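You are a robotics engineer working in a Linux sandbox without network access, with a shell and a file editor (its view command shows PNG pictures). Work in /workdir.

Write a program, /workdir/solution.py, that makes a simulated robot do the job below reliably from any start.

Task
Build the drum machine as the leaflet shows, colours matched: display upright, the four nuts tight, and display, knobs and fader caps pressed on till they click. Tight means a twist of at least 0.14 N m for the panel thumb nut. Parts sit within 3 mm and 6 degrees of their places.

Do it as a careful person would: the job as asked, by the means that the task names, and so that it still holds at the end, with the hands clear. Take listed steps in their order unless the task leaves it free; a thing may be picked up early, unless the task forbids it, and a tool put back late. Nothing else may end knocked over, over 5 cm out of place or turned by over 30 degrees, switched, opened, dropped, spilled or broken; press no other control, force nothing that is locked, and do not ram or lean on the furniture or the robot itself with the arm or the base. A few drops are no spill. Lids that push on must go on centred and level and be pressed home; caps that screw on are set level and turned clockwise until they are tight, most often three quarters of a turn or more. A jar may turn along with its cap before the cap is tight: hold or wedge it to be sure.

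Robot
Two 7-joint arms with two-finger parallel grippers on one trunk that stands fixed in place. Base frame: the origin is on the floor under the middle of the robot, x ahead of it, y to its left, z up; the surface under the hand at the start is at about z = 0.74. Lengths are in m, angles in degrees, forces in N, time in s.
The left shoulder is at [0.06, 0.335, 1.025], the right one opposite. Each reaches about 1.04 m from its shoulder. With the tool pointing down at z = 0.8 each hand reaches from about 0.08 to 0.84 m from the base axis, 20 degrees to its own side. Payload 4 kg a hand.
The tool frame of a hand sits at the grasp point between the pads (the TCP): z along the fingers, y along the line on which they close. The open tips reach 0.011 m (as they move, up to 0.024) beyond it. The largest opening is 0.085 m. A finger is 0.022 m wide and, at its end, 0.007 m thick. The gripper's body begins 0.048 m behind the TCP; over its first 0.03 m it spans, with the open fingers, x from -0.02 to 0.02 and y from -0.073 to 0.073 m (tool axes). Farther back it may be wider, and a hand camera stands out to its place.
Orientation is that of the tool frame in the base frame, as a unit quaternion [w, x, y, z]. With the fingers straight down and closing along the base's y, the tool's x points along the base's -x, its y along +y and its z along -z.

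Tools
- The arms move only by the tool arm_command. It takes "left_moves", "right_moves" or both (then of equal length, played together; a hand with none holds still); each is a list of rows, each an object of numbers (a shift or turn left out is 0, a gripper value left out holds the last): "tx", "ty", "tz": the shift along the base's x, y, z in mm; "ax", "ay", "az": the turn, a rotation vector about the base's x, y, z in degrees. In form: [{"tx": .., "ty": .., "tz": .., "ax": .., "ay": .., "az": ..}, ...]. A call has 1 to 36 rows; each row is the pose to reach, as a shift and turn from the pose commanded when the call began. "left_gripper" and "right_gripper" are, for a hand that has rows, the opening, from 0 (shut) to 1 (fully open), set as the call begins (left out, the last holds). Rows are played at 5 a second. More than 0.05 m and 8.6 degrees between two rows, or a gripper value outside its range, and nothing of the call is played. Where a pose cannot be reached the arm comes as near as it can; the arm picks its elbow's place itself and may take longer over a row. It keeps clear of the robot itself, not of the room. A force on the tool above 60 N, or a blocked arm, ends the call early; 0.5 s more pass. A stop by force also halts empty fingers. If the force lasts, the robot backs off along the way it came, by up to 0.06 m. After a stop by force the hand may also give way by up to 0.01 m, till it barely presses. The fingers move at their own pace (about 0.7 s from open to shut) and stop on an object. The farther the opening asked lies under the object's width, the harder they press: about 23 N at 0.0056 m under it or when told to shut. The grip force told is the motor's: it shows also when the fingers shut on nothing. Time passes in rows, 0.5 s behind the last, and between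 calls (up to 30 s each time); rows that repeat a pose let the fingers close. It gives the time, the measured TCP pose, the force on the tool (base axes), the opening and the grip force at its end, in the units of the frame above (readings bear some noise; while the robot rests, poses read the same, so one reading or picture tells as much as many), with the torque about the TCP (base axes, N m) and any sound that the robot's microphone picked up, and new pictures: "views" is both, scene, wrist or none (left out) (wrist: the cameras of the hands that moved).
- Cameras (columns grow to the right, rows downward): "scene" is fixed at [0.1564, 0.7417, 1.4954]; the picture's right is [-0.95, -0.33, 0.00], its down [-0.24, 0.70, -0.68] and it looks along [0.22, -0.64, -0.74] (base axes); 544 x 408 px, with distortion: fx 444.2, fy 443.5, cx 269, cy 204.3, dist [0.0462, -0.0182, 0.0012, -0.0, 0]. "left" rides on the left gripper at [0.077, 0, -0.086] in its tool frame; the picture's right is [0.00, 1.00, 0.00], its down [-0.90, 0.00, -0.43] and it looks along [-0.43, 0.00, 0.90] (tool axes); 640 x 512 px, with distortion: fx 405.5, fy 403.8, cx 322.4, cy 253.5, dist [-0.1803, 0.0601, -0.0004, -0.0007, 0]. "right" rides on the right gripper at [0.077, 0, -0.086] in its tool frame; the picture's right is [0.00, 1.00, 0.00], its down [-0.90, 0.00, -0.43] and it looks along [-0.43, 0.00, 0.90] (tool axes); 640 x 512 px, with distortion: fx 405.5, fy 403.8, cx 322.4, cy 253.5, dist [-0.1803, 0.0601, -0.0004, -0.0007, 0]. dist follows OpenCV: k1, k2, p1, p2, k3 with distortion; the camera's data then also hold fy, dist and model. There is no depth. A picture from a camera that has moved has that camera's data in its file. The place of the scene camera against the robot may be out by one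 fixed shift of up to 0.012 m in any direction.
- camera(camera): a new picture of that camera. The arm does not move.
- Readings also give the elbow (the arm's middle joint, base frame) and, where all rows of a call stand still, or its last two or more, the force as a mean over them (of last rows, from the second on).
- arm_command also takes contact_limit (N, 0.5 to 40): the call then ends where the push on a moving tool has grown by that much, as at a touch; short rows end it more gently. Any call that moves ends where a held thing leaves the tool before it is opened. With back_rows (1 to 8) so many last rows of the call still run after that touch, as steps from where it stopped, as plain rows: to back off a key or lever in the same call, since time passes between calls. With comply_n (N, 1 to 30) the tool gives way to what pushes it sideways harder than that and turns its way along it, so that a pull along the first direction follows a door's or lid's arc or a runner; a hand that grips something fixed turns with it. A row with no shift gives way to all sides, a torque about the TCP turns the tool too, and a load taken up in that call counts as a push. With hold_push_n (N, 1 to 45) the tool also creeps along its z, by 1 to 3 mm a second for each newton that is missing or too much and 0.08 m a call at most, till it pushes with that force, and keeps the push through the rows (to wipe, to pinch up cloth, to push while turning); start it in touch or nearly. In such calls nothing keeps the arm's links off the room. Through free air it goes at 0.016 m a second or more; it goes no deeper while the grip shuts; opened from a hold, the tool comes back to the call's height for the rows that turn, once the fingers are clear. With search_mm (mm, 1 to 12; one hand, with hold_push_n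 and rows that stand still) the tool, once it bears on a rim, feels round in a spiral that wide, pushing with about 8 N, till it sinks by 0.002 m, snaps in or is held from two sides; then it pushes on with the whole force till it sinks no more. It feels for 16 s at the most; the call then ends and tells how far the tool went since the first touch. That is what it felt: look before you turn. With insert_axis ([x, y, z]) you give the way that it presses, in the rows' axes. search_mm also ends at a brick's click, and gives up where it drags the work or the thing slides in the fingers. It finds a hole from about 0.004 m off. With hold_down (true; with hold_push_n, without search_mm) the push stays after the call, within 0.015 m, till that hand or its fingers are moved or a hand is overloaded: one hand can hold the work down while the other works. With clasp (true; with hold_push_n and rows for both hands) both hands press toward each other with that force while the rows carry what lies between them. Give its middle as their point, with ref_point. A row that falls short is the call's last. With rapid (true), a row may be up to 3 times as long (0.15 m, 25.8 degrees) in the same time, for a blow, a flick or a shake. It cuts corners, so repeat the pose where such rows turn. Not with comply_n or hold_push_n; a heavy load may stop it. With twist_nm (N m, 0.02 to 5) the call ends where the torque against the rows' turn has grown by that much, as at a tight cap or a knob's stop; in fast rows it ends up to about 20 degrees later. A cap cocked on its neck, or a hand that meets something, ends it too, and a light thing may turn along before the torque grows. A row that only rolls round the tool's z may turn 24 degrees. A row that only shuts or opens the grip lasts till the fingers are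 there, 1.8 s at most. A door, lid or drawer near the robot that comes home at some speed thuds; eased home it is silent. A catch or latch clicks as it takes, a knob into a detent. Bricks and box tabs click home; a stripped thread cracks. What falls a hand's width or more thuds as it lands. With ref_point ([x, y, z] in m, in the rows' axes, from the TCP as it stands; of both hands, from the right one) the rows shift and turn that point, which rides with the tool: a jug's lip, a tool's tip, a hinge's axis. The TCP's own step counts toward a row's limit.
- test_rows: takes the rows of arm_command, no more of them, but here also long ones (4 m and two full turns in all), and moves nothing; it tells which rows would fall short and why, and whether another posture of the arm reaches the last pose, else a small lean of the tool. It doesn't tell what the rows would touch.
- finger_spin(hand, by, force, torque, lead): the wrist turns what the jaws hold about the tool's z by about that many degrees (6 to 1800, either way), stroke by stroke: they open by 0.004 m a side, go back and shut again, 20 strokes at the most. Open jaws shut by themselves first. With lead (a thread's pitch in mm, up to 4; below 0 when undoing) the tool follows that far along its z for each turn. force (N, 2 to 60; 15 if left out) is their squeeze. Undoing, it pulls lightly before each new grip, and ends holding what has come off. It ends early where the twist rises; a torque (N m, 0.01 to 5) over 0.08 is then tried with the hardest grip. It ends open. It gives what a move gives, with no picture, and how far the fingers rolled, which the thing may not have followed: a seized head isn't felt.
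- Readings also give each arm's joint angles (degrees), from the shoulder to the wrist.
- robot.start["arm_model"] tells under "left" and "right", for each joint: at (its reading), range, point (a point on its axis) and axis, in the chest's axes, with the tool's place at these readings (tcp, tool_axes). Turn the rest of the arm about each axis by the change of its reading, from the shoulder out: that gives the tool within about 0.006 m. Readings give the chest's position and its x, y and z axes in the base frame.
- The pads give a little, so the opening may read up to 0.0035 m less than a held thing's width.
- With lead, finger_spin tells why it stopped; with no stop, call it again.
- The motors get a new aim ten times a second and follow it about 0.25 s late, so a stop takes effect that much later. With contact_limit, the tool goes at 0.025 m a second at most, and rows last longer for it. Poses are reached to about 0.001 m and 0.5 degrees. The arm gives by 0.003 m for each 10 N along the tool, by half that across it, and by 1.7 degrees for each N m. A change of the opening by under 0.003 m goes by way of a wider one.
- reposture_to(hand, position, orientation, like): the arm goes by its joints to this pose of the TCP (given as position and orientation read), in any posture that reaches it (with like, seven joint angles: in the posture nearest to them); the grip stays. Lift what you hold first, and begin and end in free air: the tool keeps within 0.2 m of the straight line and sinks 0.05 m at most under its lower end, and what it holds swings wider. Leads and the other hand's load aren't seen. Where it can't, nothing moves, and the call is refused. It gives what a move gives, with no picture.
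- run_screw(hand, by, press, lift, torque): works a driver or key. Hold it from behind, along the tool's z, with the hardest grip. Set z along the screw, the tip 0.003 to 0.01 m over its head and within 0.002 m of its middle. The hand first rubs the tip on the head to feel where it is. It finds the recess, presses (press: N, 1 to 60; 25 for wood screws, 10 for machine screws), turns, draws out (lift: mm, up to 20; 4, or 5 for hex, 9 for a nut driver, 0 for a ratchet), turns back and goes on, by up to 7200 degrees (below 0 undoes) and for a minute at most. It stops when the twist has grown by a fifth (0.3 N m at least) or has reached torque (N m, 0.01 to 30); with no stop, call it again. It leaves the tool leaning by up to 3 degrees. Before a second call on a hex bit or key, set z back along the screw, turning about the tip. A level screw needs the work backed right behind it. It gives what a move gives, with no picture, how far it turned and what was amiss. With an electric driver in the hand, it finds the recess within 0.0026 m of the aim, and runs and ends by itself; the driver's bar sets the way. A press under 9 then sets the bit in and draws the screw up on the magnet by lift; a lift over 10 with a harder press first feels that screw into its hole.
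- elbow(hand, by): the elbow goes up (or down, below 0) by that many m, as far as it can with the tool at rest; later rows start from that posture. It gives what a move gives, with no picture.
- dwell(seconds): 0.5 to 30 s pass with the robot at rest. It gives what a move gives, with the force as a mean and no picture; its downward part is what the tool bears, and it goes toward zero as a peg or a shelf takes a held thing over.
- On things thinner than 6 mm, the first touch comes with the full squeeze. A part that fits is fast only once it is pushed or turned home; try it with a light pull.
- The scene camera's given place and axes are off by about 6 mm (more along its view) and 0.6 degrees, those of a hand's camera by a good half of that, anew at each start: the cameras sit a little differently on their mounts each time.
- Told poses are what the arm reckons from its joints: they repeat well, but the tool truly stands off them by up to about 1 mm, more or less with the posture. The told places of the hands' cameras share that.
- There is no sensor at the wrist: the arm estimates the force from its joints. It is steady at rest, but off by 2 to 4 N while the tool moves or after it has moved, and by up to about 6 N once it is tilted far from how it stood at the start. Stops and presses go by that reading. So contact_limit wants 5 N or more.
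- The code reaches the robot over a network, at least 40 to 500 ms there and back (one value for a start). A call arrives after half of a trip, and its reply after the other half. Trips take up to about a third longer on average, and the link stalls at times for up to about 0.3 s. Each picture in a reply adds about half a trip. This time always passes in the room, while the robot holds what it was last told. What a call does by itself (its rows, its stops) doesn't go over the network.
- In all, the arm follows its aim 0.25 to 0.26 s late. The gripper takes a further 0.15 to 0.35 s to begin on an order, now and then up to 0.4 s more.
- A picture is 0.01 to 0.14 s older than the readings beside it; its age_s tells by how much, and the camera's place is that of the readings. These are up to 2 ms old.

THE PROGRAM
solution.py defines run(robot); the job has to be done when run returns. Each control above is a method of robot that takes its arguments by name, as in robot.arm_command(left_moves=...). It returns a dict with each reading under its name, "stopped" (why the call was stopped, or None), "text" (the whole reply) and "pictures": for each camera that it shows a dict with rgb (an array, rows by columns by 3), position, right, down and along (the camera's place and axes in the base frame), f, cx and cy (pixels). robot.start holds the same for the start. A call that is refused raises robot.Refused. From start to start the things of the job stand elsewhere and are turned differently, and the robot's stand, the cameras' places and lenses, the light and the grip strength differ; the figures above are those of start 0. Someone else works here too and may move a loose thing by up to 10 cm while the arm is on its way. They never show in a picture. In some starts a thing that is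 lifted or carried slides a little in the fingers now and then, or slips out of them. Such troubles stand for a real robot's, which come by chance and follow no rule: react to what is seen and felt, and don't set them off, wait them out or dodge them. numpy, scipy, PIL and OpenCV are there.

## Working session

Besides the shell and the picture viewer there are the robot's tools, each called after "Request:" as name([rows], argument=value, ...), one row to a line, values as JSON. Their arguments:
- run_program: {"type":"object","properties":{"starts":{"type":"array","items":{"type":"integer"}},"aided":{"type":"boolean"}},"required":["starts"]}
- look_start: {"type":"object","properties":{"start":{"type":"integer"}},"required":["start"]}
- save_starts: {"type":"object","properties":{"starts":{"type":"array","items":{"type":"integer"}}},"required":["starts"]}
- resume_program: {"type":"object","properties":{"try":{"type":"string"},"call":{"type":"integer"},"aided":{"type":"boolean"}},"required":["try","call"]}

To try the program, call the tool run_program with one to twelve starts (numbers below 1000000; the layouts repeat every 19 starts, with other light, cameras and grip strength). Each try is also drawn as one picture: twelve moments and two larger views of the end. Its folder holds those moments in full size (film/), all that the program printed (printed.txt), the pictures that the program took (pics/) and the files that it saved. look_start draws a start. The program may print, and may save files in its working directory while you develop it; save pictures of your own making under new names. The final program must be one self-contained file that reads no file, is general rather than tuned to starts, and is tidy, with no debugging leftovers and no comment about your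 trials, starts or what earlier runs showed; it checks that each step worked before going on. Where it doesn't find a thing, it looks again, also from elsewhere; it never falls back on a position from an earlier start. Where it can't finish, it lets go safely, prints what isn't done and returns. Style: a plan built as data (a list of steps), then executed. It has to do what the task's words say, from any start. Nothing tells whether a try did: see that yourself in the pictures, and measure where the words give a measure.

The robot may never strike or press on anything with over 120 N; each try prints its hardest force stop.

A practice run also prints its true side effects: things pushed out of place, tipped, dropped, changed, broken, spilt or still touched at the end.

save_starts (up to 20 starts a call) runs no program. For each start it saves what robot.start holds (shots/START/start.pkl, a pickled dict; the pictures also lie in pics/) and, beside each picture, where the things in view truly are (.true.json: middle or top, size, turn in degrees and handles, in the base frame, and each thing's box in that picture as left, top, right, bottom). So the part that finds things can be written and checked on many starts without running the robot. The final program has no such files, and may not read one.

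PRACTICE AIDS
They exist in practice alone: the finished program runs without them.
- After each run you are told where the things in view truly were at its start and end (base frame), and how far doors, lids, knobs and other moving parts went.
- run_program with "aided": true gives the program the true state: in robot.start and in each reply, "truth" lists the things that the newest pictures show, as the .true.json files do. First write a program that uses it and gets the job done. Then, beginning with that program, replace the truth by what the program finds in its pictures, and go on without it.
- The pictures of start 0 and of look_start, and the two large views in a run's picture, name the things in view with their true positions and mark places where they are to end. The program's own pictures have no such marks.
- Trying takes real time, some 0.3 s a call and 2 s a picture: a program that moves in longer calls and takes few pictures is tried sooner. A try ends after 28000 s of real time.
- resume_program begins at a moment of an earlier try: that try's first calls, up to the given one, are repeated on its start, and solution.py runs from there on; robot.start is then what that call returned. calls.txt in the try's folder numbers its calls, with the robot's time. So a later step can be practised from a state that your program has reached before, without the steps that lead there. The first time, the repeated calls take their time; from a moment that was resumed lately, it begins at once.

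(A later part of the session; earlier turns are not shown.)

```bash
cd /workdir; cat src/10_geometry.py src/20_shapes.py src/24_colour.py src/26_kit.py
```

```text
import itertools
from dataclasses import dataclass, field
from functools import cache, cached_property, partial

import cv2
import numpy as np
from scipy.spatial.transform import Rotation

MM = 0.001
X, Y, Z = np.eye(3)
HANDS = ("left", "right")


class Setback(Exception):
    """A step did not work out as meant."""


# ---------------------------------------------------------------- frames

def unit(v):
    v = np.asarray(v, float)
    return v / (np.linalg.norm(v, axis=-1, keepdims=True) + 1e-12)


def frame(rot=None, pos=(0, 0, 0)):
    pose = np.eye(4)
    if rot is not None:
        pose[:3, :3] = rot
    pose[:3, 3] = pos
    return pose


def turn(axis, degrees):
    return Rotation.from_rotvec(unit(axis) * degrees, degrees=True).as_matrix()


def turn_vector(rot):
    return Rotation.from_matrix(rot).as_rotvec(degrees=True)


def shift(x=0.0, y=0.0, z=0.0):
    return frame(None, (x, y, z))


def inverse(pose):
    return np.linalg.inv(pose)


def carry(pose, points):
    return np.asarray(points) @ pose[:3, :3].T + pose[:3, 3]


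def nudge(pose, step):
    """The pose moved in its own axes by a shift (m) and a rotation vector (rad)."""
    return pose @ frame(cv2.Rodrigues(np.array(step[3:6], float))[0], step[:3])


def blend(a, b, share):
    spin = turn_vector(b[:3, :3] @ a[:3, :3].T)
    return frame(turn(spin, np.linalg.norm(spin) * share) @ a[:3, :3], a[:3, 3] + (b[:3, 3] - a[:3, 3]) * share)


def twist_of(pose):
    """The step that nudges the identity into this pose."""
    return np.r_[pose[:3, 3], np.radians(turn_vector(pose[:3, :3]))]


def heading(pose):
    return np.degrees(np.arctan2(pose[1, 0] - pose[0, 1], pose[0, 0] + pose[1, 1]))


def tilt(pose):
    return np.degrees(np.arccos(np.clip(pose[2, 2], -1, 1)))


def level(pose):
    return frame(turn(Z, heading(pose)), pose[:3, 3])


def gap(a, b):
    """Distance (m) and angle (degrees) between two poses."""
    return np.linalg.norm(a[:3, 3] - b[:3, 3]), np.linalg.norm(turn_vector(a[:3, :3] @ b[:3, :3].T))


# ---------------------------------------------------------------- shapes

def oblong(width, depth, x=0.0, y=0.0):
    return np.array([[-1, -1], [1, -1], [1, 1], [-1, 1]]) * [width / 2, depth / 2] + [x, y]


def circle(diameter, x=0.0, y=0.0, corners=32):
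    a = np.arange(corners) * 2 * np.pi / corners
    return np.c_[np.cos(a), np.sin(a)] * diameter / 2 + [x, y]


def at_height(outline, z):
    return np.c_[outline, np.full(len(outline), z)] * MM


class Solid:
    """A convex body between two level outlines, in mm. `plain` ones hide things but show no edges."""

    def __init__(self, outline, bottom, top, upper=None, plain=False):
        low, high = at_height(outline, bottom), at_height(outline if upper is None else upper, top)
        low2, high2 = np.roll(low, -1, 0), np.roll(high, -1, 0)
        sides = unit(np.cross(low2 - low, high - low))
        self.corners = np.r_[low, high]
        self.centre = self.corners.mean(0)
        self.radius = np.linalg.norm(self.corners - self.centre, axis=1).max()
        self.normals = np.r_[sides, [Z, -Z]]
        self.offsets = np.r_[(sides * low).sum(1), top * MM, -bottom * MM]
        self.edges = []
        for i in range(0 if plain else len(low)):
            self.edges += [(low[i], low2[i], sides[i], -Z, False), (high[i], high2[i], sides[i], Z, False),
                           (low[i], high[i], sides[i], sides[i - 1], len(low) > 8)]

    def depth(self, points):
        """How far the points lie inside; negative outside."""
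        return (self.offsets - points @ self.normals.T).min(-1)

    def hides(self, points, eye):
        room = self.offsets - 0.00005 - points @ self.normals.T
        rate = (eye - points) @ self.normals.T
        with np.errstate(divide="ignore", invalid="ignore"):
            t = room / rate
        enter = np.where(rate < 0, t, 0).max(1)
        leave = np.where(rate > 0, t, 1).min(1)
        return (np.maximum(enter, 0) < leave) & ~((rate == 0) & (room < 0)).any(1)


class Shape:
    """Solids and flat marks, with points spread along all their edges."""

    def __init__(self, solids, marks=(), spacing=1.5):
        self.solids = solids
        self.marks = [Solid(outline + 1.5 * unit(outline - outline.mean(0)), z - 1, z, plain=True) for outline, z, _ in marks]
        self.corners = np.concatenate([s.corners for s in solids])
        edges = [e for s in solids for e in s.edges]
        for outline, z, facing in marks:
            ring = at_height(outline, z)
            edges += [(a, b, Z * facing, Z * facing, False) for a, b in zip(ring, np.roll(ring, -1, 0))]
        rows, owed = [], 0.0
        for a, b, first, second, smooth in edges:
            share = np.linalg.norm(b - a) / (spacing * MM)
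            if smooth:
                count = max(1, round(share))
            else:
                count = int(owed + share + 0.5)
                owed += share - count
            for k in range(count):
                rows.append(np.r_[a + (b - a) * (k + 0.5) / count, unit(b - a), first, second, smooth])
        rows = np.array(rows)
        self.points, self.along, self.first, self.second = (rows[:, i:i + 3] for i in (0, 3, 6, 9))
        self.smooth = rows[:, 12] > 0

    def hidden(self, points, eye, solids=None):
        hidden = np.zeros(len(points), bool)
        sight = unit(eye - points)
        for solid in solids or self.solids:
            offset = solid.centre - points
            near = np.flatnonzero(~hidden & ((offset ** 2).sum(1) - (offset * sight).sum(1) ** 2 < solid.radius ** 2))
            if len(near):
                hidden[near] = solid.hides(points[near], eye)
        return hidden

    def visible(self, eye):
        """Indices of the edge points seen from `eye`, and which of them lie on an outline."""
        a = (self.first * (eye - self.points)).sum(1) > 0
        b = (self.second * (eye - self.points)).sum(1) > 0
        index = np.flatnonzero(np.where(self.smooth, a != b, a | b))
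        index = index[~self.hidden(self.points[index], eye)]
        return index, (a != b)[index]


# ---------------------------------------------------------------- colours
# A tint is (log red/green, log blue/green); light is log green. A colour cast only shifts them.

UNSEEN, OTHER, BLUE_MAT, WOOD, CREAM, BLACK, RED, ORANGE, YELLOW, GREEN, BLUE = LABELS = range(11)
COLOUR_NAMES = {RED: "red", ORANGE: "orange", YELLOW: "yellow", GREEN: "green", BLUE: "blue"}
BACKDROPS = {BLUE_MAT: (-0.14, 0.10, 0.0), WOOD: (0.11, -0.28, 0.19), CREAM: (0.04, -0.13, 0.33)}
GLARE = 235
HUES = {RED: (-32, 25), ORANGE: (-68, -32), YELLOW: (-104, -68), GREEN: (-172, -112), BLUE: (95, 160)}


def tint_and_light(rgb):
    logs = np.log(cv2.GaussianBlur(rgb.astype(np.float32), (0, 0), 0.7) + 8)
    return logs[..., [0, 2]] - logs[..., 1:2], logs[..., 1]


def find_cast(views):
    """The shift of tints under which these pictures of one camera show mat, table and panel."""
    tints = np.concatenate([tint_and_light(v.rgb)[0][v.clear & (v.rgb[..., 1] > 70) & (v.rgb.max(2) < 250)] for v in views])
    bins = np.linspace(-0.41, 0.41, 42)
    counts = [np.histogram2d(*(tints[::7] - known[:2]).T, (bins, bins))[0] for known in BACKDROPS.values()]
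    votes = sum(np.sqrt(cv2.GaussianBlur(count, (0, 0), 1.2)) for count in counts)
    casts = np.stack(np.meshgrid(*[bins[1:] - 0.01] * 2, indexing="ij"), -1).reshape(-1, 2)
    return casts[np.argmax(votes.ravel() * np.exp(-0.5 * (casts ** 2).sum(1) / 0.35 ** 2))]


def balance(rgb, clear, cast):
    """Tint and light of each pixel, with the cast taken out and the lit mat at light 0."""
    tint, light = tint_and_light(rgb)
    tint -= cast
    lit = clear & (light > 4.2)
    tints, lights = tint[lit][::7], light[lit][::7]
    levels = np.concatenate([lights[np.linalg.norm(tints - known[:2], axis=1) < 0.06] - known[2] for known in BACKDROPS.values()])
    return tint, light - (np.percentile(levels, 60) if len(levels) > 300 else 4.95)


def label_colours(tint, light):
    labels = np.full(light.shape, OTHER, np.uint8)
    strength = np.linalg.norm(tint, axis=-1)
    hue = np.degrees(np.arctan2(tint[..., 1], tint[..., 0]))
    distances = np.stack([np.linalg.norm(tint - known[:2], axis=-1) for known in BACKDROPS.values()])
    for k, (label, known) in enumerate(BACKDROPS.items()):
        shade = np.where(distances[k] < 0.075, 1.05, 0.5) if label == CREAM else 1.2
        labels[(distances.argmin(0) == k) & (distances[k] < 0.13) & (light > known[2] - shade)] = label
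    labels[(light < -1.25) | ((light < -0.3) & (np.linalg.norm(tint - [0, -0.02], axis=-1) < 0.085))] = BLACK
    for label, (low, high) in HUES.items():
        labels[(hue > low) & (hue <= high) & (strength > {BLUE: 0.34, GREEN: 0.22}.get(label, 0.52))] = label
    return labels


# ---------------------------------------------------------------- the kit, in mm
# Axes as in the leaflet's view from above: x to the right, y to the rear, z up.
# Board and panel have their origin in the middle of the top face, the rest in the middle of the foot.

POSTS = {"rear left": (-112, 72), "front left": (-112, -72), "front right": (112, -72), "rear right": (112, 72)}
PAD_COLUMNS = {RED: -72, ORANGE: -28, YELLOW: 16}
PAD_ROWS = {"rear": -6, "front": -50}
STEMS = [(x, y) for y in PAD_ROWS.values() for x in PAD_COLUMNS.values()]
SHAFTS = {RED: (-74, 46), YELLOW: (-40, 46), GREEN: (-6, 46), BLUE: (28, 46)}
RING_RADIUS = 0.0118    # of the coloured rings round the shafts, in m
HEADER = (69, 46)
LEVERS = {"left": (47, -40), "middle": (68, -12), "right": (89, -28)}
BOARD_IN_CASE, PANEL_IN_CASE = 14, 29
NAME_ON_CASE = (-108, -28, -85, 16)     # from x, to x, y and z of the lettering on the front wall
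THREAD_PITCH, THREAD_TURNS = 0.5, 6
STIFF, TIGHT, BARELY_TIGHT = 0.35, 0.2, 0.16    # N m


def peg(outline, tip, bottom, shoulder, top):
    return [Solid(outline, bottom, shoulder), Solid(outline, shoulder, top, tip)]


CASE_WALLS = ([Solid(oblong(9, 171.8, x, 0), 0, 24.8) for x in (-130.4, 130.4)] +
              [Solid(oblong(250, 3, 0, y), 0, 26) for y in (-83.5, 83.5)] +
              [Solid(oblong(3, 164, x, 0), 0, 26) for x in (-123.5, 123.5)])


def case_shape():
    solids = CASE_WALLS + [Solid(oblong(246, 166), 0, 6.7, plain=True)]
    for x, y in POSTS.values():
        solids += [Solid(circle(11, x, y, 6), 6, 12, plain=True)] + peg(circle(5.2, x, y), circle(3.2, x, y), 12, 37.8, 40.1)
    return Shape(solids, [(oblong(243.8, 163.8), 6.8, 1)], spacing=2)


def board_shape():
    solids = [Solid(oblong(240, 160), -2, 0), Solid(oblong(22, 7, *HEADER), 0, 6)]
    solids += [Solid(oblong(16, 7, x, 21), 0, 2) for x in (-60, -20, 20)]
    for at in STEMS:
        solids += peg(oblong(13, 13, *at), oblong(9.2, 9.2, *at), 0, 4.5, 8.4)
    for at in SHAFTS.values():
        solids += [Solid(oblong(13.8, 13.8, *at), 0, 7)] + peg(circle(5.8, *at), circle(3.6, *at), 7, 24, 27.8)
    for x, y in LEVERS.values():
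        solids += [Solid(oblong(8.8, 55.8, x, -28), 0, 7.8), Solid(oblong(2.8, 5.8, x, y), 7.8, 23.2)]
    return Shape(solids, [(circle(6, *at), 0, 1) for at in POSTS.values()], spacing=2.5)


def panel_shape():
    solids = [Solid(oblong(250, 170), -3, 0)]
    for x in (-112, 112):
        solids += [Solid(oblong(8, 68, x, 0), 21, 29, plain=True)]
        solids += [Solid(oblong(8, 8, x, y), 0, 21, plain=True) for y in (-30, 30)]
    marks = [circle(5.2, *at) for at in POSTS.values()] + [oblong(28.1, 28.1, *at) for at in STEMS]
    marks += [circle(d, *at) for at in SHAFTS.values() for d in (9, 21.2, 25.8)]
    marks += [oblong(38.4, 24.4, *HEADER)] + [oblong(5.4, 47.5, x, -28) for x, _ in LEVERS.values()]
    return Shape(solids, [(m, 0, 1) for m in marks], spacing=2.5)


@dataclass
class Sign:
    """Two patches (mm) on a part's top or underside, and by how much the first is lighter, or redder, than the second."""
    inner: np.ndarray
    outer: np.ndarray
    z: float
    contrast: float
    redness: bool = False


def dots(width, depth, x=0.0, y=0.0):
    return np.array(list(itertools.product(np.linspace(-0.5, 0.5, 13), np.linspace(-0.5, 0.5, 7)))) * [width, depth] + [x, y]


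@dataclass(eq=False)
class Kind:
    name: str
    shape: Shape
    colours: tuple
    grips: dict = None      # the tool's turn about the part's z: the width between the jaws there; the best first
    tips: tuple = None      # where the finger tips hold it when it is put in place, in mm
    turns: tuple = (0,)     # the turns under which it looks and fits the same; None if it is round
    rest: float = 0.0       # how far over its seat the hand brings it without force
    push: float = 0.0       # the force that makes it click
    thumb: tuple = None     # where it may be pressed from above, in mm
    signs: tuple = ()
    accents: tuple = ()     # other colours that parts of it show

    @cached_property
    def middle(self):
        return (self.shape.corners.max(0) + self.shape.corners.min(0)) / 2

    @cached_property
    def size(self):
        return np.ptp(self.shape.corners, axis=0)

    @cached_property
    def core(self):
        """The middle of its largest piece."""
        return max(self.shape.solids, key=lambda solid: np.ptp(solid.corners, axis=0).prod()).centre


def all_round(width):
    return dict.fromkeys(range(0, 360, 15), width)


def rails(x, length, top):
    return Kind("rails", Shape([Solid(oblong(11, length, at, 0), top - 12, top) for at in (-x, x)], spacing=20), (WOOD,))


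MAT_HEIGHT = 0.0087
MAT_RIM = oblong(852, 334)
MAT = Kind("mat", Shape([Solid(oblong(846, 328), -8.7, 0)], spacing=5), (BLUE_MAT,))
CASE = Kind("case", case_shape(), (BLACK, OTHER, ORANGE), grips={0: 0.003, 180: 0.003}, tips=(0, -83.5, 14))
BOARD = Kind("board", board_shape(), (GREEN,), grips={90: 0.057, 270: 0.057}, tips=(-6, -6, 1.5), thumb=(-6, -6, 0))
PANEL = Kind("panel", panel_shape(), (CREAM,), grips={90: 0.016, 270: 0.016}, tips=(-6, -6, -4), rest=0.0115, thumb=(0, 25, 0))
RAILS = {BOARD: rails(70, 146, -2), PANEL: rails(95, 158, -3)}
PAD = Kind(
    "pad", Shape([Solid(oblong(31.2, 31.2), 0, 2.5)] + peg(oblong(25.9, 25.9), oblong(22.4, 22.4), 2.5, 17.2, 20.7), spacing=1.2),
    (RED, ORANGE, YELLOW), grips=dict.fromkeys((0, 90, 180, 270), 0.026), tips=(0, 0, 8), turns=(0, 90, 180, 270), rest=0.0008)
DISPLAY = Kind(
    "display", Shape([Solid(oblong(35.5, 21.8), 0, 9), Solid(oblong(35.5, 21.8), 9, 17.2)],
                     [(oblong(30.2, 2.5, 0, -8), 17.2, 1), (oblong(22.6, 7.6), 0, -1)], spacing=1),
    (BLACK,), grips={0: 0.022, 180: 0.022, 90: 0.036, 270: 0.036}, tips=(0, 0, 5), rest=0.0036, push=16, thumb=(0, 0, 17.2),
    signs=(Sign(dots(26, 1, 0, -8), dots(26, 1, 0, 8.5), 17.2, 0.6), Sign(dots(22, 9, 0, 1), dots(30, 0, 0, 9.7), 17.2, 0.15, True),
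           Sign(dots(22, 9), dots(30, 0, 0, 9.7), 0, 0, True)), accents=(RED, ORANGE))
NUT = Kind(
    "nut", Shape([Solid(circle(11.7), 0, 4), Solid(circle(19.5), 4, 12.8)], [(circle(5.4), 12.8, 1), (circle(5.4), 0, -1)], spacing=0.8),
    (YELLOW,), grips=all_round(0.019), tips=(0, 0, 3.5), turns=None, rest=0.003, thumb=(0, 0, 12.8),
    signs=(Sign(circle(2.5), circle(9), 12.8, -0.5), Sign(circle(2.5), circle(8.5), 0, -0.5)), accents=(ORANGE,))
KNOB = Kind(
    "knob", Shape([Solid(circle(17.5), 0, 16.6), Solid(circle(15.4), 16.6, 18.1)], spacing=0.8),
    (RED, YELLOW, GREEN, BLUE), grips=all_round(0.018), tips=(0, 0, 5), turns=None, rest=0.0015, push=13, thumb=(0, 0, 18.1),
    signs=(Sign(circle(3), circle(11), 18.1, 0), Sign(circle(3), circle(12), 0, -0.4)))
CAP = Kind(
    "fader cap", Shape([Solid(oblong(11.6, 19.6), 0, 15)], [(oblong(11, 2), 15, 1)], spacing=0.8),
    (BLACK,), grips={0: 0.020, 180: 0.020, 90: 0.012, 270: 0.012}, tips=(0, 0, 4), turns=(0, 180), rest=0.0012, push=15,
    thumb=(0, 0, 15),
    signs=(Sign(dots(8, 0.6), np.r_[dots(8, 2, 0, -5), dots(8, 2, 0, 5)], 15, 0.5),))
SMALL_KINDS = (PAD, DISPLAY, NUT, KNOB, CAP)


@dataclass(eq=False)
class Thing:
    kind: Kind              # None for a patch of colour that has not been looked at closely
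    pose: np.ndarray
    colour: int = OTHER
    breadth: float = 0.0
    fitted: bool = False    # it is in its place
    home: bool = False      # and has clicked, or is tight
    turned: float = 0.0     # by how many degrees it has been screwed on

    @property
    def place(self):
        return carry(self.pose, self.kind.middle) if self.kind else self.pose[:3, 3]

    def blur(self):
        """Makes a mere patch of colour of it again."""
        self.kind, self.pose = None, shift(*self.place)

    def covers(self, points, eye, solids=None):
        """Which points this thing hides from the eye."""
        back = inverse(self.pose)
        return self.kind.shape.hidden(carry(back, points), carry(back, eye), solids)

    def spans(self, points, margin=0.0):
        """Which points lie within its outline from above."""
        return (np.abs(carry(inverse(level(self.pose)), points)[..., :2]) < self.kind.size[:2] / 2 + margin).all(-1)


# ---------------------------------------------------------------- the gripper, in its tool frame

STROKE = 0.085


def tip_reach(width):
    """How far the finger tips stand beyond the TCP at this opening."""
    return 0.0237 - 0.0572 + np.sqrt(0.0572 ** 2 - (width / 2 - 0.007) ** 2)


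def finger_shape(width, end=18):
    tip, half = tip_reach(width) / MM, width / 2 / MM
    solids = []
    for side in (-1, 1):
        pad = side * (half + 3.3)
        solids += peg(oblong(22, 6.6, 0, pad), oblong(end, 6.6, 0, pad), tip - 37.5, tip - 2.5, tip)
        solids += [Solid(oblong(15, 7, 0, side * (half + 10.1)), tip - 42, tip - 6.5, plain=True),
                   Solid(oblong(38, 75, 0, side * 40), tip - 95, tip - 38, oblong(28, 24, 0, side * (half + 12.5)), plain=True)]
    return Shape(solids, spacing=1)


HAND_BODY = [Solid(oblong(40, 146), -78, -48), Solid(circle(76, corners=12), -125, -78), Solid(oblong(25, 40, -40.5, 0), -122, -80),
             Solid(oblong(62, 46, 66, 0), -115, -80), Solid(oblong(128, 96, 16, 0), -180, -125), Solid(circle(92, corners=12), -310, -180)]


def skin(solids, spacing):
    """Points all over these solids."""
    found = []
    for solid in solids:
        low, high = solid.corners.min(0), solid.corners.max(0)
        axes = [np.linspace(a, b, 2 + int((b - a) / spacing)) for a, b in zip(low, high)]
        points = np.stack(np.meshgrid(*axes), -1).reshape(-1, 3)
        depth = solid.depth(points)
        found += [solid.corners, points[(depth > -1e-6) & (depth < spacing / 2)]]
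    return np.concatenate(found)


BODY_SKIN = skin(HAND_BODY, 0.014)


@cache
def finger_skins(millimetres):
    """Close points on the finger ends, taken as square, and wider ones on the links and the hand behind them."""
    solids = finger_shape(millimetres * MM, end=22).solids
    return skin(solids[:3] + solids[4:7], 0.0035), np.r_[skin([solids[3], solids[7]], 0.014), BODY_SKIN]
```

```bash
cd /workdir; cat src/30_camera.py src/40_bench.py
```

```text
# ---------------------------------------------------------------- pictures and model fitting

class View:
    """One picture of a hand camera, with the camera's place and the fingers that stand in it."""

    def __init__(self, picture, arm):
        self.arm, self.rgb = arm, picture["rgb"]
        self.lens = np.array([[picture["f"], 0, picture["cx"]], [0, picture["fy"], picture["cy"]], [0, 0, 1]])
        self.dist = np.array(picture["dist"], float)
        self.told = camera_frame(picture)
        self.fingers = finger_shape(arm.width)
        self.tone = cv2.GaussianBlur(16 * np.sqrt(self.rgb.astype(np.float32) + 4), (0, 0), 0.6)

    @property
    def tool(self):
        return self.told @ inverse(self.arm.mount)

    @property
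    def pose(self):
        return self.told @ self.arm.mount_error

    @property
    def eye(self):
        return self.pose[:3, 3]

    @cached_property
    def clear(self):
        """The pixels that the gripper leaves free."""
        mask = np.ones(self.rgb.shape[:2], np.uint8)
        for solid in self.fingers.solids:
            ends = carry(inverse(self.pose) @ self.tool, solid.corners)
            points = (ends[:, None, None] + (ends[None] - ends[:, None])[:, :, None] * np.linspace(0, 1, 9)[:, None]).reshape(-1, 3)
            points = points[np.linalg.norm(points[:, :2], axis=1) < 1.5 * points[:, 2]]
            cv2.fillConvexPoly(mask, cv2.convexHull(self.pixels(points).round().astype(np.int32)), 0)
        return cv2.erode(mask, np.ones((9, 9), np.uint8)) > 0

    @cached_property
    def balanced(self):
        return balance(self.rgb, self.clear, self.arm.cast)

    @cached_property
    def labels(self):
        return label_colours(*self.balanced) * (self.clear & (self.rgb.min(2) < GLARE))

    def refresh(self):
        """Drops what was worked out before the camera was calibrated."""
        for name in ("clear", "balanced", "labels"):
            vars(self).pop(name, None)

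    def pixels(self, points):
        """Pixels of points that are given in the camera's frame."""
        x, y = np.moveaxis(points[..., :2] / np.maximum(points[..., 2:], 1e-3), -1, 0)
        k1, k2, p1, p2, k3 = self.dist
        r = x * x + y * y
        gain = 1 + r * (k1 + r * (k2 + r * k3))
        bent = np.stack([x * gain + 2 * p1 * x * y + p2 * (r + 2 * x * x), y * gain + p1 * (r + 2 * y * y) + 2 * p2 * x * y], -1)
        return bent * self.lens.diagonal()[:2] + self.lens[:2, 2]

    def project(self, points):
        return self.pixels(carry(inverse(self.pose), points))

    def rays(self, pixels):
        flat = cv2.undistortPointsIter(np.asarray(pixels, float).reshape(-1, 1, 2), self.lens, self.dist, None, None,
                                       (cv2.TERM_CRITERIA_COUNT, 20, 0))[:, 0]
        return unit(np.c_[flat, np.ones(len(flat))]) @ self.pose[:3, :3].T

    def on_level(self, pixels, z):
        rays = self.rays(pixels)
        return self.eye + rays * (z - self.eye[2]) / np.minimum(rays[:, 2:], -1e-3)

    def aside(self, kind, pose, meant):
        """The way from where a part is meant to be to this pose, less the line of sight, along which one picture tells little."""
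        way, sight = carry(pose - meant, kind.middle), unit(carry(meant, kind.middle) - self.eye)
        return way - sight * (sight @ way)

    def in_frame(self, pixels, margin=4):
        size = np.array(self.rgb.shape[1::-1])
        return ((pixels > margin) & (pixels < size - 1 - margin)).all(-1)

    def shows(self, points):
        """Which points lie in the picture and not behind a finger."""
        to_tool = inverse(self.tool)
        return self.in_frame(self.project(points)) & ~self.fingers.hidden(carry(to_tool, points), carry(to_tool, self.eye))

    def labels_at(self, points):
        seen = carry(inverse(self.pose), points)
        pixels = self.pixels(seen)
        inside = self.in_frame(pixels, 1) & (seen[..., 2] > 0.02)
        column, row = np.moveaxis(np.where(inside[..., None], pixels, 0).round().astype(int), -1, 0)
        return self.labels[row, column] * inside

    def sample(self, image, pixels):
        pixels = pixels.astype(np.float32)
        return cv2.remap(image, pixels[..., 0], pixels[..., 1], cv2.INTER_CUBIC, borderMode=cv2.BORDER_REPLICATE)

    def edges(self, shape, pose, reach, cover=()):
        """Where the picture has edges within `reach` pixels of those of the posed shape."""
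        index, outline = shape.visible(carry(inverse(pose), self.eye))
        points = carry(pose, shape.points[index])
        keep = self.in_frame(self.project(points)) if shape is self.fingers else self.shows(points)
        for thing in cover:
            keep &= ~thing.covers(points, self.eye)
        index, outline, points = index[keep], outline[keep], points[keep]
        if not len(index):
            return Edges(self, np.zeros((0, 3)), np.zeros((0, 2)), np.zeros((0, 2)), np.zeros(0), outline)
        pixels = self.project(points)
        along = unit(self.project(points + 1e-4 * shape.along[index] @ pose[:3, :3].T) - pixels)
        across = along[:, ::-1] * [-1, 1]
        steps = np.arange(-reach - 1, reach + 1.01, 0.5)
        line = pixels[:, None] + steps[:, None] * across[:, None]
        profile = sum(self.sample(self.tone, line + k * along[:, None]) for k in (-1, 0, 1)) / 3
        slope = np.linalg.norm(profile[:, 2:] - profile[:, :-2], axis=2)
        before, here, after, steps = slope[:, :-2], slope[:, 1:-1], slope[:, 2:], steps[2:-2]
        merit = np.where((here >= before) & (here > after), np.minimum(here, 25) * np.exp(-(steps / reach) ** 2), 0)
        best = np.arange(len(index)), merit.argmax(1)
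        weight = np.clip((here[best] - 4) / 12, 0, 1) * (merit[best] > 0)
        fine = 0.25 * (before - after)[best] / np.minimum((before - 2 * here + after)[best], -1e-6)
        offset = np.where(weight > 0, steps[best[1]] + fine, 0)
        return Edges(self, shape.points[index], pixels + offset[:, None] * across, across, weight, outline)


@dataclass
class Edges:
    view: View
    points: np.ndarray
    found: np.ndarray
    across: np.ndarray
    weight: np.ndarray
    outline: np.ndarray

    def misses(self, pose, camera=None):
        seen = carry(inverse(self.view.pose if camera is None else camera) @ pose, self.points)
        return ((self.view.pixels(seen) - self.found) * self.across).sum(1)


def camera_frame(picture):
    u, _, vt = np.linalg.svd(np.c_[picture["right"], picture["down"], picture["along"]])
    return frame(u @ vt, picture["position"])


def robust_step(misses, weight, scale, stiffness, drift=0.0):
    """One Gauss-Newton step that discounts outliers; `stiffness` pulls `drift` back to zero."""
    count = len(stiffness)
    start = misses(np.zeros(count))
    slopes = np.stack([(misses(probe) - start) / 1e-5 for probe in 1e-5 * np.eye(count)], 1)
    step = np.zeros(count)
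    for _ in range(4):
        weighted = slopes.T * (weight / (1 + ((start + slopes @ step) / scale) ** 2))
        step = -np.linalg.solve(weighted @ slopes + np.diag(stiffness), weighted @ start + stiffness * drift)
    return step


FREE = np.array([1e4, 1e4, 1e4, 200, 200, 200])
FLAT = np.array([1e4, 1e4, 1e12, 1e10, 1e10, 200])
LEVEL = np.array([1e4, 1e4, 1e4, 1e10, 1e10, 200])
BETWEEN_JAWS = np.array([1e4, 1e4, 1e4, 1e10, 200, 1e10])
WIDE_FIT, CLOSE_FIT = (14, 10, 7, 5, 3, 2, 1.5), (6, 4, 3, 2, 1.5)


def track(views, shape, pose, reaches, stiffness=FREE, cover=(), pivot=None):
    """Fits the shape's edges to the pictures; gives the pose and the share of its edges that were found there.

    The stiffness holds along the axes of `pivot`, or else along the shape's own. `cover` are things that may hide it.
    """
    lever = np.eye(4) if pivot is None else inverse(pose) @ pivot

    def moved(step):
        return nudge(pose @ lever, step) @ inverse(lever)

    for reach in reaches:
        found = [view.edges(shape, pose, reach, cover) for view in views]
        weight = np.concatenate([e.weight for e in found])
        if weight.sum() < 8:
            return pose, 0.0
        pose = moved(robust_step(lambda step: np.concatenate([e.misses(moved(step)) for e in found]), weight, reach / 3, stiffness))
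    misses = np.concatenate([e.misses(pose) for e in found])
    return pose, float(np.mean(weight * np.exp(-0.5 * (misses / 0.7) ** 2)))


def hunt(view, shape, pose):
    """Fits a large shape that lies about level, from starts ever farther round this pose till one takes."""
    best = pose, 0.0
    for x, y in sorted(itertools.product(np.linspace(-0.016, 0.016, 5), repeat=2), key=np.linalg.norm):
        rough = track([view], shape, pose @ shift(x, y), (28, 20, 14, 10, 7), LEVEL)[0]
        best = max(best, track([view], shape, rough, CLOSE_FIT), key=lambda fit: fit[1])
        if best[1] > 0.6:
            break
    return best


def calibrate(arm, views, shape, poses, height):
    """Finds how the hand's camera truly sits on its mount, from its own fingers and one thing seen from several sides.

    `poses` are the fits of that thing in the single pictures; it lies at about this height. Gives its pose in all of them together.
    """
    stiffness = np.r_[[5e3] * 3, [2e3] * 3, FREE + [0, 0, 1e8, 0, 0, 0], [2e8] * 3, [5e5] * 3]
    pose, slack = poses[0], np.zeros(6)
    things = [view.edges(shape, own, 1.5) for view, own in zip(views, poses)]
    for count, reach in enumerate((40, 20, 16, 12, 8, 5, 3, 2, 1.5, 1.5)):
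        if count > 5:
            things = [view.edges(shape, pose, reach) for view in views]
        fingers = [view.edges(view.fingers, nudge(view.tool, slack), reach) for view in views if count > 1]

        def misses(step):
            error, moved = nudge(arm.mount_error, step[:6]), nudge(pose, step[6:12])
            return np.concatenate([e.misses(moved, e.view.told @ error) for e in things] +
                                  [e.misses(nudge(e.view.tool, slack + step[12:]), e.view.told @ error) for e in fingers])

        weight = np.concatenate([e.weight for e in things] + [e.weight * e.outline for e in fingers])
        rise = pose[2, 3] - height
        drift = np.r_[twist_of(arm.mount_error), Z * rise * (abs(rise) < 0.004), np.zeros(3), slack]
        step = robust_step(misses, weight, reach / 3, stiffness, drift)
        arm.mount_error, pose, slack = nudge(arm.mount_error, step[:6]), nudge(pose, step[6:12]), slack + step[12:]
    return pose


# ---------------------------------------------------------------- what is known of the bench

AREA = np.array([[0.10, -0.75], [1.00, 0.85]])


def lattice(low, high, step):
    """Points (rows along x, columns along y) that cover a rectangle, at height 0."""
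    xs, ys = (np.arange(a, b, step) for a, b in zip(low, high))
    return np.stack(np.broadcast_arrays(xs[:, None], ys[None], 0.0), -1)


def disc(diameter):
    return cv2.getStructuringElement(cv2.MORPH_ELLIPSE, (int(diameter) | 1,) * 2)


def cleaned(mask, close=1, trim=1):
    mask = cv2.morphologyEx(mask.astype(np.uint8), cv2.MORPH_CLOSE, disc(close))
    return cv2.morphologyEx(mask, cv2.MORPH_OPEN, disc(trim)) > 0


def patches(mask):
    """The connected patches of a mask, the largest first."""
    count, names, stats, _ = cv2.connectedComponentsWithStats(mask.astype(np.uint8), connectivity=4)
    return [names == k for k in 1 + np.argsort(-stats[1:, cv2.CC_STAT_AREA])]


def tally(points, readings):
    """For each point, in how many pictures it has each label."""
    votes = np.zeros(points.shape[:-1] + (len(LABELS),), np.float32)
    for labels in readings:
        votes += labels[..., None] == LABELS
    votes[..., UNSEEN] = 0.1
    return votes


def rectangle(points, z):
    """The pose (x along the long side, pointing to the robot's right) and the sides of the rectangle round the points."""
    corners = cv2.boxPoints(cv2.minAreaRect((points[:, :2] / MM).astype(np.float32))) * MM
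    long, short = sorted((corners[1] - corners[0], corners[2] - corners[1]), key=lambda side: -side @ side)
    yaw = np.degrees(np.arctan2(long[1], long[0])) % 180 - 180
    return frame(turn(Z, yaw), (*corners.mean(0), z)), np.linalg.norm([long, short], axis=1)


def footprints(kind, points, share):
    """The few poses in which a large thing's outline holds most of its colour, and least of it lies round about."""
    step = points[1, 0, 0] - points[0, 0, 0]
    offsets = lattice([-56 * step] * 2, [56.5 * step] * 2, step)
    yaws, scores = np.arange(-180, 0, 3), []
    for yaw in yaws:
        beyond = (np.abs(offsets @ turn(Z, yaw))[..., :2] - kind.size[:2] / 2).max(-1)
        inner, ring = beyond < 0, (beyond >= 0) & (beyond < 0.03)
        scores.append(cv2.filter2D(share, -1, (inner / inner.sum() - 0.6 * ring / ring.sum()).astype(np.float32)))
    score, yaw = np.max(scores, 0), yaws[np.argmax(scores, 0)]
    for _ in range(3):
        cell = np.unravel_index(score.argmax(), score.shape)
        yield frame(turn(Z, yaw[cell]), points[cell])
        score[np.linalg.norm(points - points[cell], axis=-1) < 0.06] = -1


class Bench:
    STEP = 0.003

    def __init__(self):
        self.table = 0.74
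        self.mat, self.ends, self.clutter = None, None, None
        self.large, self.rests, self.parts = {}, {}, []
        self.front = np.eye(4)      # turns the case's axes so that its lettered wall is the front one

    def overview(self, views, z):
        points = lattice(*AREA, self.STEP) + Z * z
        return points, tally(points, (view.labels_at(points) for view in views))

    def find_table(self, views):
        """Finds the mat, the table's edges, and where other large things stand on the table."""
        points, votes = self.overview(views, self.table + MAT_HEIGHT)
        labels = votes.argmax(-1)
        found = patches(cleaned(labels == BLUE_MAT, 1, 2))
        if not found:
            raise Setback("the mat is not in sight")
        pose, _ = rectangle(points[found[0]], self.table + MAT_HEIGHT)
        self.mat = Thing(MAT, track(views, MAT.shape, pose, WIDE_FIT[1:], FLAT)[0])
        inside = carry(inverse(self.mat.pose), points)[..., :2]
        half = MAT.size[:2] / 2
        self.ends = np.zeros((2, 2))
        for axis, (side, sign) in itertools.product((0, 1), enumerate((-1, 1))):
            beyond = sign * inside[..., axis] - half[axis]
            band = (np.abs(inside[..., 1 - axis]) < half[1 - axis]) & (beyond > 0.006) & (labels != UNSEEN)
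            strip = (beyond[band] / self.STEP).astype(int)
            bare = np.flatnonzero(np.bincount(strip, labels[band] == BLACK, 1) > 0.6 * np.bincount(strip, None, 1))
            self.ends[side, axis] = sign * (half[axis] + (bare[0] * self.STEP if len(bare) else 1.0))
        other = (votes[..., WOOD] < 0.5 * votes.sum(-1)) & self.on_table(points, 0.01) & ~self.mat.spans(points, 0.012)
        self.clutter = cleaned(cleaned(other, 1, 3), 7, 17)

    def on_table(self, points, margin=0.0):
        inside = carry(inverse(self.mat.pose), points)[..., :2]
        return ((inside > self.ends[0] + margin) & (inside < self.ends[1] - margin)).all(-1)

    def is_cluttered(self, points):
        cells = np.clip(((points[..., :2] - AREA[0]) / self.STEP).round().astype(int), 0, np.array(self.clutter.shape) - 1)
        return self.clutter[cells[..., 0], cells[..., 1]]

    def guesses(self, kind, views, heights):
        """Poses at these heights in which a large thing may lie, going by its colour and size."""
        rise = 0.015 * (kind is CASE)
        nudges = list(itertools.product((0, -0.005, 0.005), (0, -0.005, 0.005), (0,) if kind is CASE else (0, 180)))
        for z in heights:
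            points, votes = self.overview(views, z + rise)
            share = votes[..., kind.colours].sum(-1) / votes.sum(-1) * (self.on_table(points, 0.005) & self.mat.spans(points, 0.1))
            yield from (pose @ frame(turn(Z, yaw), (x, y, -rise)) for pose in footprints(kind, points, share) for x, y, yaw in nudges)

    def find_large(self, kind, views):
        """Finds case, board or panel by its edges. A loose board or panel may lie on its rails or on top of the machine."""
        thing, ground = self.large.get(kind), self.mat.pose[2, 3]
        if thing in self.assembly:
            heights, stiffness, cover = [thing.pose[2, 3]], FLAT if kind is CASE else FREE, self.near(thing)
        else:
            heights, stiffness, cover = [ground] if kind is CASE else ground + np.array([0.015, 0.03, 0.045]), FREE, ()
        best, score = None, 0.33
        for pose in itertools.chain([thing.pose] if thing else [], self.guesses(kind, views, heights)):
            view = max(views, key=lambda view: view.shows(carry(pose, kind.shape.points[::20])).sum())
            fit = track([view], kind.shape, pose, WIDE_FIT[1:], stiffness, cover)
            best, score = fit if fit[1] > score else (best, score)
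            if score > 0.6:
                break
        if best is None:
            raise Setback(f"the {kind.name} is not in sight")
        if thing is None and kind is CASE:
            self.large[kind] = Thing(kind, shift(z=ground - best[2, 3]) @ level(best))
        elif thing is None:
            self.large[kind], self.rests[kind] = Thing(kind, best), Thing(RAILS[kind], level(best))
        elif kind is CASE and gap(best, thing.pose)[1] > 90:
            self.relocate(thing, best @ frame(turn(Z, 180)))
        else:
            self.relocate(thing, level(best) if thing.fitted else best)

    def known(self, without=None):
        return [thing for thing in [*self.large.values(), *self.parts] if thing.kind and thing is not without]

    def near(self, thing):
        """The known things that may stand before this one in a picture."""
        return [other for other in self.known(thing) if other.spans(thing.place, 0.04) or (thing.kind and thing.spans(other.place, 0.04))]

    @property
    def assembly(self):
        """The case and what has been fitted to it."""
        return [thing for thing in self.known() if thing.fitted or thing.kind is CASE]

    @property
    def deck(self):
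        """The uppermost of case, board and panel in the assembly."""
        return max((thing for thing in self.assembly if thing.kind not in SMALL_KINDS), key=lambda thing: thing.pose[2, 3])

    @property
    def ceiling(self):
        """The height of the tallest thing on the mat."""
        return max([self.table + 0.053] + [carry(thing.pose, thing.kind.shape.corners)[:, 2].max() for thing in self.known()])

    def relocate(self, thing, pose):
        """Gives the thing a new pose; what is joined to it goes along."""
        change = pose @ inverse(thing.pose)
        for other in self.assembly if thing in self.assembly else [thing]:
            other.pose = change @ other.pose

    def follow(self, thing, views, leeway, held=()):
        """Brings the pose of a large thing up to date with these pictures; tells whether they show it within the leeway."""
        reaches, standing = WIDE_FIT if leeway > 0.005 else WIDE_FIT[2:], thing in self.assembly
        pose, score = track(views, thing.kind.shape, thing.pose, reaches, LEVEL if standing else FREE, [*held, *self.near(thing)])
        found = score > 0.38 and gap(pose, thing.pose)[0] < leeway and not (standing and abs(pose[2, 3] - thing.pose[2, 3]) > 0.0035)
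        if found:
            self.relocate(thing, pose)
        return found

    def floor(self, points, margin=0.0):
        """The height of the flat thing that a small part would lie on at these points."""
        heights = np.where(self.mat.spans(points, margin), self.mat.pose[2, 3], self.table)
        for thing in self.large.values():
            heights = np.where(thing.spans(points, margin), np.maximum(heights, thing.pose[2, 3]), heights)
        return heights

    def sunk(self, points, margin=-0.003):
        """How far the deepest of these points lies under the floor."""
        return (self.floor(points, margin) - points[:, 2]).max()

    def buries(self, point):
        """Whether this point lies in a wall of the case or in the floor, where the middle of no part can be."""
        inside = carry(inverse(self.large[CASE].pose), point)
        return self.sunk(point[None]) > -0.001 or max(wall.depth(inside) for wall in CASE_WALLS) > -0.003

    def evidence(self, view, points, without=None):
        """The labels at these points, with all plain ground as BLUE_MAT and all that is accounted for as UNSEEN."""
        flat = points.reshape(-1, 3)
        labels = view.labels_at(flat)

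        def beyond(points, z):
            return points + (points - view.eye) * ((z - points[:, 2]) / (points[:, 2] - view.eye[2]))[:, None]

        labels[labels == WOOD] = BLUE_MAT
        labels[(labels <= BLACK) & ~self.on_table(beyond(flat, self.table), 0.002)] = UNSEEN
        for thing in reversed(self.known(without)):
            index = np.flatnonzero((labels != BLUE_MAT) & (labels != UNSEEN) & thing.spans(flat, 0.05))
            here, shape = flat[index], thing.kind.shape
            ground = beyond(here, self.floor(here) + 0.0003)
            if thing.kind in RAILS:
                if thing is self.deck or not thing.fitted:
                    behind = thing.covers(beyond(here, self.table), view.eye)
                    labels[index[behind & (labels[index] == OTHER)]] = BLACK if thing.kind is PANEL else BLUE_MAT
                    labels[index[behind & np.isin(labels[index], thing.kind.colours)]] = BLUE_MAT
                face = beyond(here, thing.pose[2, 3] - 0.0004)
                covered = thing.covers(face, view.eye, shape.marks) & (labels[index] < RED)
                for colour, at in SHAFTS.items() if thing.kind is PANEL else ():
                    radius = np.linalg.norm(face - carry(thing.pose, np.r_[at, 0] * MM), axis=1)
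                    covered |= (labels[index] == colour) & (np.abs(radius - RING_RADIUS) < 0.003)
                covered &= thing.pose[2, 3] > ground[:, 2] - 0.004
                covered |= thing.covers(ground, view.eye, shape.solids[1:])
            else:
                covered = thing.covers(ground, view.eye)
            if thing.kind is CASE:
                reflected = (CREAM, GREEN) if self.deck.kind is BOARD else (CREAM,)
                covered &= np.isin(labels[index], CASE.colours + reflected) | (thing.spans(here, -0.005) & (thing is self.deck))
            elif thing.kind in SMALL_KINDS:
                covered &= (labels[index] < BLACK) | (np.abs(labels[index].astype(int) - thing.colour) < 2)
            labels[index[covered]] = UNSEEN
        return labels.reshape(points.shape[:-1])

    def spot_parts(self, views, low, high, step):
        """Notes each patch of colour in this rectangle that nothing known accounts for."""
        points = lattice(low, high, step)
        points[..., 2] = self.floor(points) + 0.009
        votes = tally(points, (self.evidence(view, points) for view in views))
        seen = votes[..., OTHER:].sum(-1)
        raised = (votes[..., BLUE_MAT] < 0.5 * seen) & self.on_table(points, -0.008) & ~self.is_cluttered(points)
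        raised &= self.mat.spans(points, 0.16)
        colours = np.where(votes[..., RED:].sum(-1) >= 0.3 * seen, RED + votes[..., RED:].argmax(-1), BLACK)
        aloft = points[..., 2] > self.mat.pose[2, 3] + 0.012      # where slots, stems and the like cut a patch to pieces

        def cell(part):
            return tuple(((part.place[:2] - low) / step).round().astype(int))

        def inside(part):
            return all(5 <= k < size - 5 for k, size in zip(cell(part), seen.shape))

        self.parts = [part for part in self.parts if part.kind or not (inside(part) and seen[cell(part)] > 0)]
        for colour in range(BLACK, BLUE + 1):
            mask = raised & (colours == colour)
            mask |= cleaned(cleaned(mask, 1, 0.0035 / step), 0.014 / step) & aloft
            for patch in patches(cleaned(mask, 0.002 / step, 0.007 / step)):
                breadth = np.sqrt(patch.sum()) * step
                share = votes[patch][:, colour].sum() / max(seen[patch].sum(), 1)
                part = Thing(None, shift(*points[patch].mean(0)), colour, breadth)
                long, short = rectangle(points[patch], 0)[1]
                if 0.009 < breadth < 0.07 and long < 3 * short and share > 0.2 and inside(part):
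                    self.parts.append(part)
```

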